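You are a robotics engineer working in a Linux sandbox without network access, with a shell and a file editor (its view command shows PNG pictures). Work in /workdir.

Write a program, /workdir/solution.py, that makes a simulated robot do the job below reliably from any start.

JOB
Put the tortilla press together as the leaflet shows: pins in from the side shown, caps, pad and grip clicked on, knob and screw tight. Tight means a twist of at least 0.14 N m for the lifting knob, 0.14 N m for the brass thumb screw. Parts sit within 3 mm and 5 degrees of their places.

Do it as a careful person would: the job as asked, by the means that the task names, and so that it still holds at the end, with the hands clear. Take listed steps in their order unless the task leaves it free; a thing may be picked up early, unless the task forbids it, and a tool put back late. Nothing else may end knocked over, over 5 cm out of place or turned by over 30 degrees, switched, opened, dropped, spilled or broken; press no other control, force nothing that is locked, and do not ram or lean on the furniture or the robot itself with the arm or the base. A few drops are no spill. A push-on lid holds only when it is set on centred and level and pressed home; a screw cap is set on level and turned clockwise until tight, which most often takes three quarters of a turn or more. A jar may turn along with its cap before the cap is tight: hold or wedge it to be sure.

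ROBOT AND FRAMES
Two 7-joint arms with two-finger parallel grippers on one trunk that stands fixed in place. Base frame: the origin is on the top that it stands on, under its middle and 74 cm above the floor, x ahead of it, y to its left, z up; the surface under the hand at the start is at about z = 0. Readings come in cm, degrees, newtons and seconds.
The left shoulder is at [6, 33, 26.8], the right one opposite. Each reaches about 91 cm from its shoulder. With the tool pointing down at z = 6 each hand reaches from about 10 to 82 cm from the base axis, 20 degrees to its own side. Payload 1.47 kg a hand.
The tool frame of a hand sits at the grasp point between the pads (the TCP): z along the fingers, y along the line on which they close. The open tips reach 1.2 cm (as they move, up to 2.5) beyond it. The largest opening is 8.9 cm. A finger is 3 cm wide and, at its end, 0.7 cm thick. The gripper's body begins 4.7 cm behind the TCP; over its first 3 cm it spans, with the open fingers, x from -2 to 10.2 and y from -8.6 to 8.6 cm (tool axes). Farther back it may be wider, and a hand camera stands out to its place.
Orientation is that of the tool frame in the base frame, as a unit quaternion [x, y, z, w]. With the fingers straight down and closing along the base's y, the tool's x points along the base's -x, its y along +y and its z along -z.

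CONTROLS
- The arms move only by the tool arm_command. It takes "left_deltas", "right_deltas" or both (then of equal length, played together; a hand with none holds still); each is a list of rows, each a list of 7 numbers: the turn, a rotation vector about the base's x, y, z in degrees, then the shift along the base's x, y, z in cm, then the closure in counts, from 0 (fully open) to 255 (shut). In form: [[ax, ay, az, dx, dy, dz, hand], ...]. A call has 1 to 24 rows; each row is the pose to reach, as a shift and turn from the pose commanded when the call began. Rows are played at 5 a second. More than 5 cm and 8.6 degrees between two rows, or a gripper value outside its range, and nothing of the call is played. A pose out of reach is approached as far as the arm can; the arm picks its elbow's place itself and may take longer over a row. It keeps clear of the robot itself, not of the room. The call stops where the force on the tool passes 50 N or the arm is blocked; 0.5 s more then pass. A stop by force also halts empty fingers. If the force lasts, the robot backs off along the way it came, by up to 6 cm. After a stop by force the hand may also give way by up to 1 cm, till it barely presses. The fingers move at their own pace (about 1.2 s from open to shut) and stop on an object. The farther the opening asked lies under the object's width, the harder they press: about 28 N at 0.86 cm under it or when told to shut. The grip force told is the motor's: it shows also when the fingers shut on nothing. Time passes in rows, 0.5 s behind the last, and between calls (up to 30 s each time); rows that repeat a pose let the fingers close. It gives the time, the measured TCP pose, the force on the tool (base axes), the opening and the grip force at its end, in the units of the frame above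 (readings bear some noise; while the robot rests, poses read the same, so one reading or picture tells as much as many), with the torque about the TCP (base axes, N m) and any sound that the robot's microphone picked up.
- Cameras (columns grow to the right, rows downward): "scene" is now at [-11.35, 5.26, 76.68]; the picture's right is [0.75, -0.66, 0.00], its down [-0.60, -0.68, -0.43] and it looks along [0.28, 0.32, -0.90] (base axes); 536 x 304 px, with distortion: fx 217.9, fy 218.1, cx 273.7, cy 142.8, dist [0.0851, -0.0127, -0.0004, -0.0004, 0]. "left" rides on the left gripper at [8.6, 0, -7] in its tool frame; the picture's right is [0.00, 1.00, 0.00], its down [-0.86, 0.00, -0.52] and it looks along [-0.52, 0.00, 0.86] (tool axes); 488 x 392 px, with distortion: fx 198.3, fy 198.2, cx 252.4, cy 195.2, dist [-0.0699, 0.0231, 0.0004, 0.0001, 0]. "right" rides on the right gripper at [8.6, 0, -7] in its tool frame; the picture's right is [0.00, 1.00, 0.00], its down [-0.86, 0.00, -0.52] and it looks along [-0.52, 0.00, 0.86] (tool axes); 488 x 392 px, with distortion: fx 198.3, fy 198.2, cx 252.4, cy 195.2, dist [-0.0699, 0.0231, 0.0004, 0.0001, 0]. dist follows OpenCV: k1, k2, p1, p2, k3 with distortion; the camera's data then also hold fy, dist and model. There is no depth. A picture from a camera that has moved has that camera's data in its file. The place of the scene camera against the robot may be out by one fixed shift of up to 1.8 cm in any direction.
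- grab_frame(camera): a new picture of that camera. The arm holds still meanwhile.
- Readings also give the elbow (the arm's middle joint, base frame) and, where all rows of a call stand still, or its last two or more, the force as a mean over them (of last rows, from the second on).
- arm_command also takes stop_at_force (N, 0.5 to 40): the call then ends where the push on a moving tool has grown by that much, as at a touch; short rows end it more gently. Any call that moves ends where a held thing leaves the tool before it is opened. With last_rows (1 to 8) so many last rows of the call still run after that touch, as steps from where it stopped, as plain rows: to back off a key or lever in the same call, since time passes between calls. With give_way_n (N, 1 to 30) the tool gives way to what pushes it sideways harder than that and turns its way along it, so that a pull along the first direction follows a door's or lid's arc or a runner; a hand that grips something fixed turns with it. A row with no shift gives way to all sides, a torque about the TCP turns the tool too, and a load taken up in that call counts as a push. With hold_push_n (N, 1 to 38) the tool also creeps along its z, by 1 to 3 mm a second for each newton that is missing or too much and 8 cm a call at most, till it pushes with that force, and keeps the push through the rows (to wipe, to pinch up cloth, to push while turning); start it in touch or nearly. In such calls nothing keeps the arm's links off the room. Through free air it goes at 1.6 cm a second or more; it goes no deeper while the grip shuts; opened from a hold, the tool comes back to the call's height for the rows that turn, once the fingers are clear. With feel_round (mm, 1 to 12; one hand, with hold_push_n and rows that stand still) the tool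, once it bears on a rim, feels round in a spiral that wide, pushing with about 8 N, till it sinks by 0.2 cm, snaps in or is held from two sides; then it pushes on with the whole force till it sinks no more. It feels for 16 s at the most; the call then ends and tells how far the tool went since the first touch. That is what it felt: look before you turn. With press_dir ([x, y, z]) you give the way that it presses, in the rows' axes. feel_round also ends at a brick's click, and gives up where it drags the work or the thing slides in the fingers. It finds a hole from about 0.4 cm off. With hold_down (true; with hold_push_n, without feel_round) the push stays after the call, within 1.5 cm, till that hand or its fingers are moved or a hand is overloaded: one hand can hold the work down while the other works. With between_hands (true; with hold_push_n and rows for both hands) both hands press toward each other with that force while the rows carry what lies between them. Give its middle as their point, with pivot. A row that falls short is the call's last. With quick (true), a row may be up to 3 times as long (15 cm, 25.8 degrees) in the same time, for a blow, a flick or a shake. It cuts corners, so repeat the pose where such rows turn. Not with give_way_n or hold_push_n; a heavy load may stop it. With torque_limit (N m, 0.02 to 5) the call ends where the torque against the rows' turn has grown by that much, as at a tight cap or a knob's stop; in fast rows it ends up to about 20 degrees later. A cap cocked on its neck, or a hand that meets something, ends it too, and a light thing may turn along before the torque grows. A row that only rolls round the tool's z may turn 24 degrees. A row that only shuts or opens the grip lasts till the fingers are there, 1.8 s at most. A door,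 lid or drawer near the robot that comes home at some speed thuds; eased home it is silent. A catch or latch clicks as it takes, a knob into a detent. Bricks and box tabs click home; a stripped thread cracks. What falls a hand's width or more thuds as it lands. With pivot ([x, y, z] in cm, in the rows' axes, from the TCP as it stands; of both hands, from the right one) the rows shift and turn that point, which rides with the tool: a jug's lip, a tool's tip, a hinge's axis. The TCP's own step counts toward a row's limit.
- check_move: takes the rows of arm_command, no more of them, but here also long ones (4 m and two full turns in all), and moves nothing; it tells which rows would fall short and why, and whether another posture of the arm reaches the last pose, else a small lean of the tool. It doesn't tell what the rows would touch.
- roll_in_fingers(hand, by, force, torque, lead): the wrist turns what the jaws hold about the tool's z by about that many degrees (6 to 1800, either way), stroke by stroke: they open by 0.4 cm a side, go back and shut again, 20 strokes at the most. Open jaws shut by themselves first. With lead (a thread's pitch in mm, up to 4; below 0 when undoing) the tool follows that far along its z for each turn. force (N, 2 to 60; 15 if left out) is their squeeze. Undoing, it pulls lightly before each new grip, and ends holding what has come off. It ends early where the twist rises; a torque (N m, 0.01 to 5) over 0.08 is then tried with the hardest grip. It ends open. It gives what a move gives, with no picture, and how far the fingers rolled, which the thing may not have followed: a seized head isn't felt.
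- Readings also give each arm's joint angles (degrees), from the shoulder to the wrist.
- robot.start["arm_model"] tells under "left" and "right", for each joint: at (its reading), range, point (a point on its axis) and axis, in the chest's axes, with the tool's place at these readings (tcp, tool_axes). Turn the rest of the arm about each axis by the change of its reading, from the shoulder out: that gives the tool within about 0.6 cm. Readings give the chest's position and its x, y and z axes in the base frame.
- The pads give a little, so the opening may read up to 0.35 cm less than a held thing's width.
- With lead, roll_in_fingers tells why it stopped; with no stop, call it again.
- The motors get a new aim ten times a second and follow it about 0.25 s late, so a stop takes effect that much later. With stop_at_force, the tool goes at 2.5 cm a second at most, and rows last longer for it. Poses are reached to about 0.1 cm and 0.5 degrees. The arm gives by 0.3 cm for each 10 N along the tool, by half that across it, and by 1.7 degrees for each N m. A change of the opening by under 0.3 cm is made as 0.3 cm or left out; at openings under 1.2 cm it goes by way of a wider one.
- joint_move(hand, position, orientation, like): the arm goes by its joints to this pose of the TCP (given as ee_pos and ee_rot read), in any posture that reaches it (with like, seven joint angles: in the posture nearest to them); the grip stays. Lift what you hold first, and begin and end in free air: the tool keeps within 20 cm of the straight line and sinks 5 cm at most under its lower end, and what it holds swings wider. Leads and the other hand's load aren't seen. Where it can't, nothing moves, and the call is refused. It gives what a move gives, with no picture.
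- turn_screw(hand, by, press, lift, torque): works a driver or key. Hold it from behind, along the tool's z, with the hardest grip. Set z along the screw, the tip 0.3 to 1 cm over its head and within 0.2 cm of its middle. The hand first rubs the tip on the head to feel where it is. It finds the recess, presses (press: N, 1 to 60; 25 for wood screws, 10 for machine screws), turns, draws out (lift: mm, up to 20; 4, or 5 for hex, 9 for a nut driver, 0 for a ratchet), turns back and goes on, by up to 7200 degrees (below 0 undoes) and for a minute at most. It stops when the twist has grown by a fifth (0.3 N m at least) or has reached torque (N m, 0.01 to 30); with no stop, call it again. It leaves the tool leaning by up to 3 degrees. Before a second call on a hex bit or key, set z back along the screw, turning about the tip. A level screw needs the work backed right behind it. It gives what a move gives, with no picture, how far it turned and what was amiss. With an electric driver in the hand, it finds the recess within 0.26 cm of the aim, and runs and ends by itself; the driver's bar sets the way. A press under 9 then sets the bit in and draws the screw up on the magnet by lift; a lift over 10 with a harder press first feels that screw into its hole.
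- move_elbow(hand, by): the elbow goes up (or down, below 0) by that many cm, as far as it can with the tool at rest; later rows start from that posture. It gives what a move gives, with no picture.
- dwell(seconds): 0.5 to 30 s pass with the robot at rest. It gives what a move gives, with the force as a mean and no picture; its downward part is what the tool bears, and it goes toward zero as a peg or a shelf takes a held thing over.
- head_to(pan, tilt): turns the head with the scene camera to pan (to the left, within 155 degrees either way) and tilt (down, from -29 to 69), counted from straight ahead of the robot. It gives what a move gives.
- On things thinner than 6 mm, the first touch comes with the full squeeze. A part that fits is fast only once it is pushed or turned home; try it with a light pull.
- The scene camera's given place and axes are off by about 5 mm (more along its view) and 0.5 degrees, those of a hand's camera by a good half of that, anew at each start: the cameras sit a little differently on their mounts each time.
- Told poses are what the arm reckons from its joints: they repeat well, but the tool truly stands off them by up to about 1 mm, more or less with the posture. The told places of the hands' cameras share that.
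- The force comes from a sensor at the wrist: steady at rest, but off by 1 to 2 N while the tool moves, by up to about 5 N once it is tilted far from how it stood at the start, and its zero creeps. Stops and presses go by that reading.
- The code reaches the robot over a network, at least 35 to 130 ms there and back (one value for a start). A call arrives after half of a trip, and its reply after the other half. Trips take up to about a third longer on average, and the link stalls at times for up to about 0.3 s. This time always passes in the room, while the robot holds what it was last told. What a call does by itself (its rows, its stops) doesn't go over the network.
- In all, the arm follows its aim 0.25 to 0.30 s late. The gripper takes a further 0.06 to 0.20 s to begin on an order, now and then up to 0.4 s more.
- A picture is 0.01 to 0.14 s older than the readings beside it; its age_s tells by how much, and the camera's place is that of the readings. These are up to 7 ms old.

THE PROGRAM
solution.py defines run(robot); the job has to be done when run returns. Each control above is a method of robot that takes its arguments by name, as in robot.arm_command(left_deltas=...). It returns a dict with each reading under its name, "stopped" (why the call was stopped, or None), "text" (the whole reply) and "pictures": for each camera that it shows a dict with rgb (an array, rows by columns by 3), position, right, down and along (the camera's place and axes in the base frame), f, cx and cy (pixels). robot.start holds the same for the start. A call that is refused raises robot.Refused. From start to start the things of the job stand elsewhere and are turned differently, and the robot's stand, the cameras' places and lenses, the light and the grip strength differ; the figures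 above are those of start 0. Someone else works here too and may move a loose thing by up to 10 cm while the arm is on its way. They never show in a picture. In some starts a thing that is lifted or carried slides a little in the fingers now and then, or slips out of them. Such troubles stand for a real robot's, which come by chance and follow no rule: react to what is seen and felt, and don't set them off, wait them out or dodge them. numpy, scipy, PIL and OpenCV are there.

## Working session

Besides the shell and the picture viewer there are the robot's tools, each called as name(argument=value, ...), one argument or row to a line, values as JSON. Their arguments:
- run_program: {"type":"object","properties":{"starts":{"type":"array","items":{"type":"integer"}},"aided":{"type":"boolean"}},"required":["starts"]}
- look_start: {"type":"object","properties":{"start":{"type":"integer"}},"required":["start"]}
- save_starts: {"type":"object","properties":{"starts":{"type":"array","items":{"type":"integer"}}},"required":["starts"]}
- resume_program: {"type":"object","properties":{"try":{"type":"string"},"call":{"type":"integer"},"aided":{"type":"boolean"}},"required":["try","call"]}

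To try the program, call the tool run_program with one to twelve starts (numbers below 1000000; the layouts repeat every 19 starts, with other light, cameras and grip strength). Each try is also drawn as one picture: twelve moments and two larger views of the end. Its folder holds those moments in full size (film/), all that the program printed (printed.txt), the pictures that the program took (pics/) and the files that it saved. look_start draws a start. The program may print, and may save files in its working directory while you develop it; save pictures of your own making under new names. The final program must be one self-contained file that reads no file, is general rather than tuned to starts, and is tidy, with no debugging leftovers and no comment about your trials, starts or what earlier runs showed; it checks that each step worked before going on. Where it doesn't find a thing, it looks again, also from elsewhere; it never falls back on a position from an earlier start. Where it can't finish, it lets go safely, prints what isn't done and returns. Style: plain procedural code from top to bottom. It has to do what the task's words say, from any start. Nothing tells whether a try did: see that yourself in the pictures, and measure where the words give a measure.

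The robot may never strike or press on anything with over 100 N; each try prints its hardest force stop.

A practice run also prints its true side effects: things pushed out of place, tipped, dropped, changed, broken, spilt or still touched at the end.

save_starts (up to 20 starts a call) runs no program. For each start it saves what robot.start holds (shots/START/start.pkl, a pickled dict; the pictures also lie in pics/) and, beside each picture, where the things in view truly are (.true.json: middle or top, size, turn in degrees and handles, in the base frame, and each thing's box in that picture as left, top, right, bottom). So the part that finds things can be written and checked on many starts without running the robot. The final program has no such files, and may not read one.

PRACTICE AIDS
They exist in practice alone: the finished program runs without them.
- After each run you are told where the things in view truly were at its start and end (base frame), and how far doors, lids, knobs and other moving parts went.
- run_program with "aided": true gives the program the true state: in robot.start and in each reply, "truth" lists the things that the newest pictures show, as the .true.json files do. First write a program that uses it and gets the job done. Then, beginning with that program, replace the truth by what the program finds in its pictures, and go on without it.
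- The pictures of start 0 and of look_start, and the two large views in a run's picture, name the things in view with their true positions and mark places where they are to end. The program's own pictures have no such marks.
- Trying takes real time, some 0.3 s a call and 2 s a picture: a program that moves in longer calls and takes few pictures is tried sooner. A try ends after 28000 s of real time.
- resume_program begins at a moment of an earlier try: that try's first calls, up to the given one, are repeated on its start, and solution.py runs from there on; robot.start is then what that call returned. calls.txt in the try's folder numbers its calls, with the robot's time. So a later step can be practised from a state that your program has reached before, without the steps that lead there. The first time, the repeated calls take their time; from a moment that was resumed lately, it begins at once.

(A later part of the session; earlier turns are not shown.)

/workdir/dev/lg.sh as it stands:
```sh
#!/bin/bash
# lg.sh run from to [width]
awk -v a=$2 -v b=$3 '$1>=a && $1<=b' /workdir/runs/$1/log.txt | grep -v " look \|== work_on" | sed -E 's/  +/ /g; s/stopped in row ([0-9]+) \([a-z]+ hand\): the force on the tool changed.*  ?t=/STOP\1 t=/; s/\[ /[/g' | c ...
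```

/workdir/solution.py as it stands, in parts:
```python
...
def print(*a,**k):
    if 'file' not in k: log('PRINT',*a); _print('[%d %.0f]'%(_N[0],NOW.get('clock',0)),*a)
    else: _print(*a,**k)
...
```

```bash
cd /workdir && dev/lg.sh 054_start115 345 395 190 | grep -v STOP; echo; dev/lg.sh 054_start112 92 135 170
```

```text
 345 849.1 push left 0.06 lim 6 at [18.35 6.86 3.72]
 346 850.6 closed on front pin gap 1.52 at [18.35 6.85 3.72] x-92.6 z[0. -0. -1.]
 347 852.2 push left 0.04 lim 10 at [18.35 6.82 5.24]
 347 852.2 deliver front pin
 350 857.2 travelled left [25.21 39.89 8.7 ] x-93.9 z[-0.18 0.01 -0.98] q[-13. -34. -4. 171. -7. 53. -106.]
 351 857.2 load share 0.83 n5 moved [0.09 0.01 0. ] turned [-0. -0. 0.1] ERR [-0.01 -0.15 0.53] tilt 90/96 TAKEN ERR [0.01 -0.06 0.53] tilt 90/96 s0 0.77
 351 857.2 refit base True share 0.61 col 0.48 [33.78 27.08 0. ] x-92.0 z[0. 0. 1.] ERR [-0.02 0.38 0.24] yaw 2.0
 352 860.5 push left 0.02 lim 6 at [24.81 39.96 5.19]
 353 860.5 refit base True share 0.59 col 0.44 [33.81 27.1 0. ] x-91.5 z[0. 0. 1.] ERR [0.01 0.4 0.24] yaw 2.5
 355 864.6 push left 0.74 lim 6 at [24.83 39.27 5.21]
 360 871.1 push left 0.64 lim 6 at [24.83 39.17 5.6 ]
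 364 876.9 push left 0.56 lim 6 at [24.8 39.09 4.87]
 369 883.6 push left 0.47 lim 6 at [24.85 39. 5.9 ]
 373 889.3 push left 0.47 lim 6 at [25.07 39. 5.2 ]
 377 895.2 push left 0.41 lim 6 at [24.51 38.95 5.23]
 378 896.4 PRINT front pin: the front pin does not go in
 378 896.4 deliver front pin
 380 898.6 travelled left [24.71 39.9 8.97] x-91.7 z[-0.17 -0. -0.98] q[-12. -36. -6. 172. -8. 54. -104.]
 381 898.6 load share 0.65 n5 moved [-0.06 -0.04 1.32] turned [0. -0. -0.1] ERR [-0.09 -0.01 -0.71] tilt 90/98 TAKEN ERR [0.1 -0.07 0.59] tilt 90/98 s0 0.38
 381 898.6 refit base True share 0.59 col 0.39 [33.73 26.91 0. ] x-92.0 z[0. 0. 1.] ERR [0.03 0.41 0.24] yaw 1.0
 381 898.6 PRINT front pin: the front pin or its seat has shifted
 381 898.6 deliver front pin
 383 901.6 travelled left [25.08 39.61 9.96] x-92.3 z[-0.17 0. -0.98] q[-12. -37. -5. 170. -7. 57. -103.]
 384 901.6 load share 0.61 n5 moved [0.05 -0.01 0. ] turned [0. -0. -0.1] ERR [0.12 -0.11 0.58] tilt 90/98 TAKEN ERR [0.12 -0.05 0.58] tilt 90/98 s0 0.45
 384 901.6 refit base True share 0.61 col 0.44 [33.76 26.93 0. ] x-91.5 z[0. 0. 1.] ERR [0.06 0.43 0.24] yaw 1.5
 384 901.6 PRINT front pin: the front pin or its seat has shifted
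 384 901.6 set_down 
 386 908.0 travelled left [29.92 39.97 7.62] x30.0 z[-0.07 -0.04 -1. ] q[-32. -26. 18. 168. 13. 42. 4.]
 387 912.0 push left 0.06 lim 4 at [29.92 40.01 3.14]
 389 914.5 let go
 389 914.5 find front pin
 391 917.1 travelled left [38.68 45.14 20.33] x29.9 z[-0.15 -0.09 -0.99] q[-38. -14. 16. 134. 6. 70. 4.]
 393 919.6 travelled left [38.69 39.45 20.38] x-30.0 z[-0.15 0.09 -0.98] q[-25. -20. 16. 139. -1. 68. -39.]
 395 924.1 travelled left [33.86 47.9 20.33] x90.2 z[0. -0.17 -0.98] q[-51. -25. 16. 144. 16. 68. 46.]

 92 167.3 refit board True share 1.00 col 0.70 [35.57 24.52 0. ] x-93.8 z[0. 0. 1.] ERR [0.07 0.12 0. ] yaw 0.2
 92 167.3 loose back pin mark 1.32 [28.76 18.52 2.1 ] x94.3 z[0.05 1. -0. ] ERR [0.09 0.07 -0. ] tilt 90/90
 94 168.7 loose back pin mark 0.98 [28.75 18.48 2.1 ] x88.1 z[0.05 1. -0. ] ERR [0.09 0.03 -0. ] tilt 90/90
 97 172.9 push left 0.11 lim 6 at [29.64 27.5 3.92]
 99 175.3 closed on back pin gap 1.60 at [29.54 27.58 3.92] x-93.3 z[-0.17 0.01 -0.98]
 100 176.8 push left 0.05 lim 10 at [29.53 27.59 5.47]
 100 176.8 deliver back pin
 102 181.0 travelled left [42.07 62.09 8.91] x-100.9 z[0. -0.01 -1. ] q[-20. 11. -19. 129. 6. 41. -144.]
 103 181.0 load share 0.81 n5 moved [0. -0. 0.] turned [0. -0. -0.1] ERR [0.01 0.08 -0. ] tilt 90/90 TAKEN ERR [0.01 0.08 0. ] tilt 90/90 s0 0.75
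 103 181.0 refit base True share 0.81 col 0.79 [30.31 51.7 0. ] x-100.9 z[0. 0. 1.] ERR [0.01 0.1 0.24] yaw 0.1
 104 183.5 push left 0.09 lim 6 at [42.16 62.05 5.46]
 105 183.5 refit base True share 0.78 col 0.74 [30.3 51.69 0. ] x-101.0 z[0. 0. 1.] ERR [-0. 0.09 0.24] yaw -0.0
 107 187.8 push left 0.10 lim 6 at [41.88 60.85 5.44]
 108 192.0 push left 0.05 lim 6 at [40.59 54.5 5.49]
 110 194.6 let go
 112 196.9 travelled left [40.93 54.57 10.16] x-100.7 z[-0.17 0.03 -0.98] q[-13. 5. -16. 132. -6. 50. -126.]
 114 197.9 refit base True share 0.84 col 0.75 [30.31 51.75 0. ] x-101.4 z[0. 0. 1.] ERR [0.01 0.15 0.24] yaw -0.4
 114 197.9 refit back pin True share 0.37 col 0.57 [39.06 46.47 3.6 ] x76.0 z[0.2 0.98 -0. ] ERR [0.19 1.03 0.09] tilt 90/90
 114 197.9 out_of_seat back pin 0.82
 116 201.5 push left 0.08 lim 6 at [41.05 55.28 5.19]
 118 204.2 closed on back pin gap 1.57 at [41.15 55.38 5.19] x-101.7 z[-0.17 0.04 -0.98]
 119 204.2 . arm_c l [41.13, 55.36, 5.21] F [-0.1 -0.2 0.2] gap 1.57 STOP3 t=205.4
 120 205.4 . arm_c l [41.11, 55.36, 5.2] F [-0.2 0. 0.6] gap 1.57 STOP4 t=206.7
 120 206.7 push left 1.14 lim 6 at [41.11 55.36 5.2 ]
 122 209.3 let go
 122 209.3 PRINT back pin: the back pin does not go home
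 124 211.6 travelled left [40.66 54.54 10.2 ] x-101.4 z[0. 0. -1.] q[-16. 0. -16. 140. 0. 40. -133.]
 126 212.8 refit base True share 0.83 col 0.80 [30.3 51.65 0. ] x-101.5 z[0. 0. 1.] ERR [0. 0.05 0.24] yaw 0.5
 126 212.8 refit back pin True share 0.64 col 0.59 [38.89 45.75 3.58] x79.2 z[0.2 0.98 -0.01] ERR [-0.01 0.31 0.06] tilt 90/90
 126 212.8 out_of_seat back pin 0.17
 128 216.4 push left 0.07 lim 6 at [40.73 54.63 5.25]
 129 217.8 closed on back pin gap 1.54 at [40.73 54.63 5.25] x-101.4 z[0. 0. -1.]
 130 217.8 . arm_c l [40.69, 54.55, 5.26] F [0.2 0.4 0.4] gap 1.54 STOP4 t=219.3
 131 219.3 . arm_c l [40.69, 54.55, 5.27] F [0.6 0.3 0.1] gap 1.54 STOP3 t=220.7
 131 220.7 push left 0.37 lim 6 at [40.69 54.55 5.27]
 133 223.3 let go
 133 223.3 make_room 3.0
 133 223.3 roomier 0 from [30.3 51.7 0. ] x-101.5 z[0. 0. 1.] cramp 0.6
 133 223.3 roomier 0 from [30.3 51.7 0. ] x-101.5 z[0. 0. 1.] cramp 0.6
 133 223.3 way_to_shove base None
 133 223.3 fetch back cap
 133 223.3 way_to_seat left cost 2.8 start-tool [28.44 14.24 3.7 ] x86.2 z[0. 0. -1.] goal-tool [38.55 44.08 5.7 ] x78.5 z[0. 0. -1.]
```

```bash
cd /workdir && cat runs/04[45]_*/log.txt runs/054_*/log.txt | grep -o "'heard[^']*'" | sort | uniq -c; grep -H "thud\|crack\|knock" runs/04[45]_*/log.txt runs/054_*/log.txt | cut -c1-220 | head -20; grep -h "roll_" runs/054_start114/log.txt | cut -c1-330; grep -l "leant\|hardest" runs/054_*/printed.txt
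```

```text
    144 'heard: snap'
 225  404.0   . roll_ l [34.43, 42.22, 7.78] F [-0.1  0.  -0.2] gap 4.12  ['fingers rolled: 1100.0', 'strokes: 7'] t=469.0
 226  469.0   . roll_ l [34.43, 42.34, 7.64] F [-0.1  0.1 -0.3] gap 4.12  ['fingers rolled: 900.0', 'strokes: 6'] t=530.9
 227  530.9   . roll_ l [34.42, 42.36, 7.58] F [-0.1  0.   0. ] gap 4.16 the twist at the wrist rose to the torque asked for ['fingers rolled: 105.0', 'strokes: 3'] t=554.8
 265  613.0   . roll_ l [34.01, 32.26, 7.3] F [-0.2 -0.1  0. ] gap 3.72  ['fingers rolled: 1100.0', 'strokes: 7'] t=676.7
 266  676.7   . roll_ l [34.02, 32.39, 7.01] F [ 0.  -0.2  0.2] gap 3.72  ['fingers rolled: 900.0', 'strokes: 6'] t=738.0
 267  738.0   . roll_ l [34.05, 32.4, 6.97] F [ 0.1 -0.5  0.3] gap 3.6 the twist at the wrist rose to the torque asked for ['fingers rolled: 109.0', 'strokes: 3'] t=761.8
```

```bash
cd /workdir && cat src/[a-y]_*.py > solution.py && python3 -c "import ast;ast.parse(open('solution.py').read());print('ok')" && wc solution.py && grep -n -i -E "truth|open\(|pickle|imwrite|\.save|debug|todo|start [0-9]|trial|earlier" solution.py; ls src; diff -rq src old/src_054
```

```text
ok
  1987  13418 100454 solution.py
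1046:def seat_is_open(name):
1663:    if not seat_is_open(name):
a_head.py
b_shapes.py
c_parts.py
d_fit.py
e_fit.py
f_arms.py
g_find.py
h_room.py
i_plan.py
j_motion.py
k_watch.py
l_steps.py
m_secure.py
n_run.py
```

```bash
cd /workdir; cat dev/t_endtxt.py; cat dev/end047.txt
```

```text
"""End errors from compact rows typed from run replies: start; base x y yaw; liner; plate; lever; pad; knob; screw; grip."""
import sys,numpy as np
NOM=[('liner',1.5,0),('plate',0,1.5),('lever',0,-0.45),('pad',0,0),('knob',-5,-2.2),('screw',5,-2.2),('grip',0,6.8)]
for l in open(sys.argv[1]):
    v=[float(x) for x in l.split()]
    if not v: continue
    c,yaw=np.array(v[1:3]),np.radians(v[3]); R=np.array([[np.cos(yaw),-np.sin(yaw)],[np.sin(yaw),np.cos(yaw)]])
    E=[(np.array(v[4+2*i:6+2*i])-c)@R-n[1:] for i,n in enumerate(NOM)]
    print(int(v[0]),' '.join('%s %5.2f %5.2f'%(n[0],*e) for n,e in zip(NOM,E)),' max %.2f'%max(map(np.linalg.norm,E)))
95 36.2 37.1 -91 36.2 35.5 37.6 37.1 35.7 37.2 36.1 37.2 34.1 42.2 33.8 32.2 43.0 37.0
96 33.7 26.6 -93 33.6 24.9 35.2 26.6 33.3 26.6 33.7 26.6 31.7 31.8 31.2 21.8 40.5 26.2
97 35.2 37.1 118 34.4 38.3 33.9 36.4 35.6 37.3 35.2 37.1 39.5 33.6 34.8 42.5 29.1 33.9
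98 31.8 35.1 -91 31.8 33.5 33.2 35.1 31.4 35.1 31.8 35.1 29.6 40.1 29.5 30.1 38.7 35.0
99 38.7 27.5 80 39.1 29.0 37.3 27.7 39.2 27.4 38.8 27.5 40.0 22.1 41.9 32.0 32.0 28.6
100 35.5 47.5 180 34.0 47.5 35.5 46.0 35.5 47.9 35.4 47.5 40.4 49.8 30.4 49.6 35.5 40.6
101 34.6 30.3 -94 34.5 28.8 36.0 30.2 34.1 30.2 34.5 30.4 32.7 35.5 32.0 25.5 41.4 29.8
102 37.1 37.9 83 37.4 39.5 35.7 38.1 37.6 38.0 37.1 37.9 38.7 32.7 39.9 42.6 30.4 38.9
103 31.8 21.4 -103 31.4 20.0 33.1 21.1 31.3 21.5 31.7 21.4 30.8 26.8 28.3 17.1 38.4 19.8
104 31.7 12.4 -93 31.5 11.0 33.2 12.3 31.2 12.3 31.7 12.3 29.7 17.4 29.3 7.4 38.5 11.9
105 32.8 35.9 -74 33.3 34.2 34.2 36.3 32.4 35.6 32.7 35.9 29.3 40.1 31.9 30.5 39.4 37.7
106 31.8 18.6 -102 31.5 17.1 33.2 18.3 31.3 18.6 31.7 18.6 30.6 23.9 28.5 14.1 38.4 17.1
```

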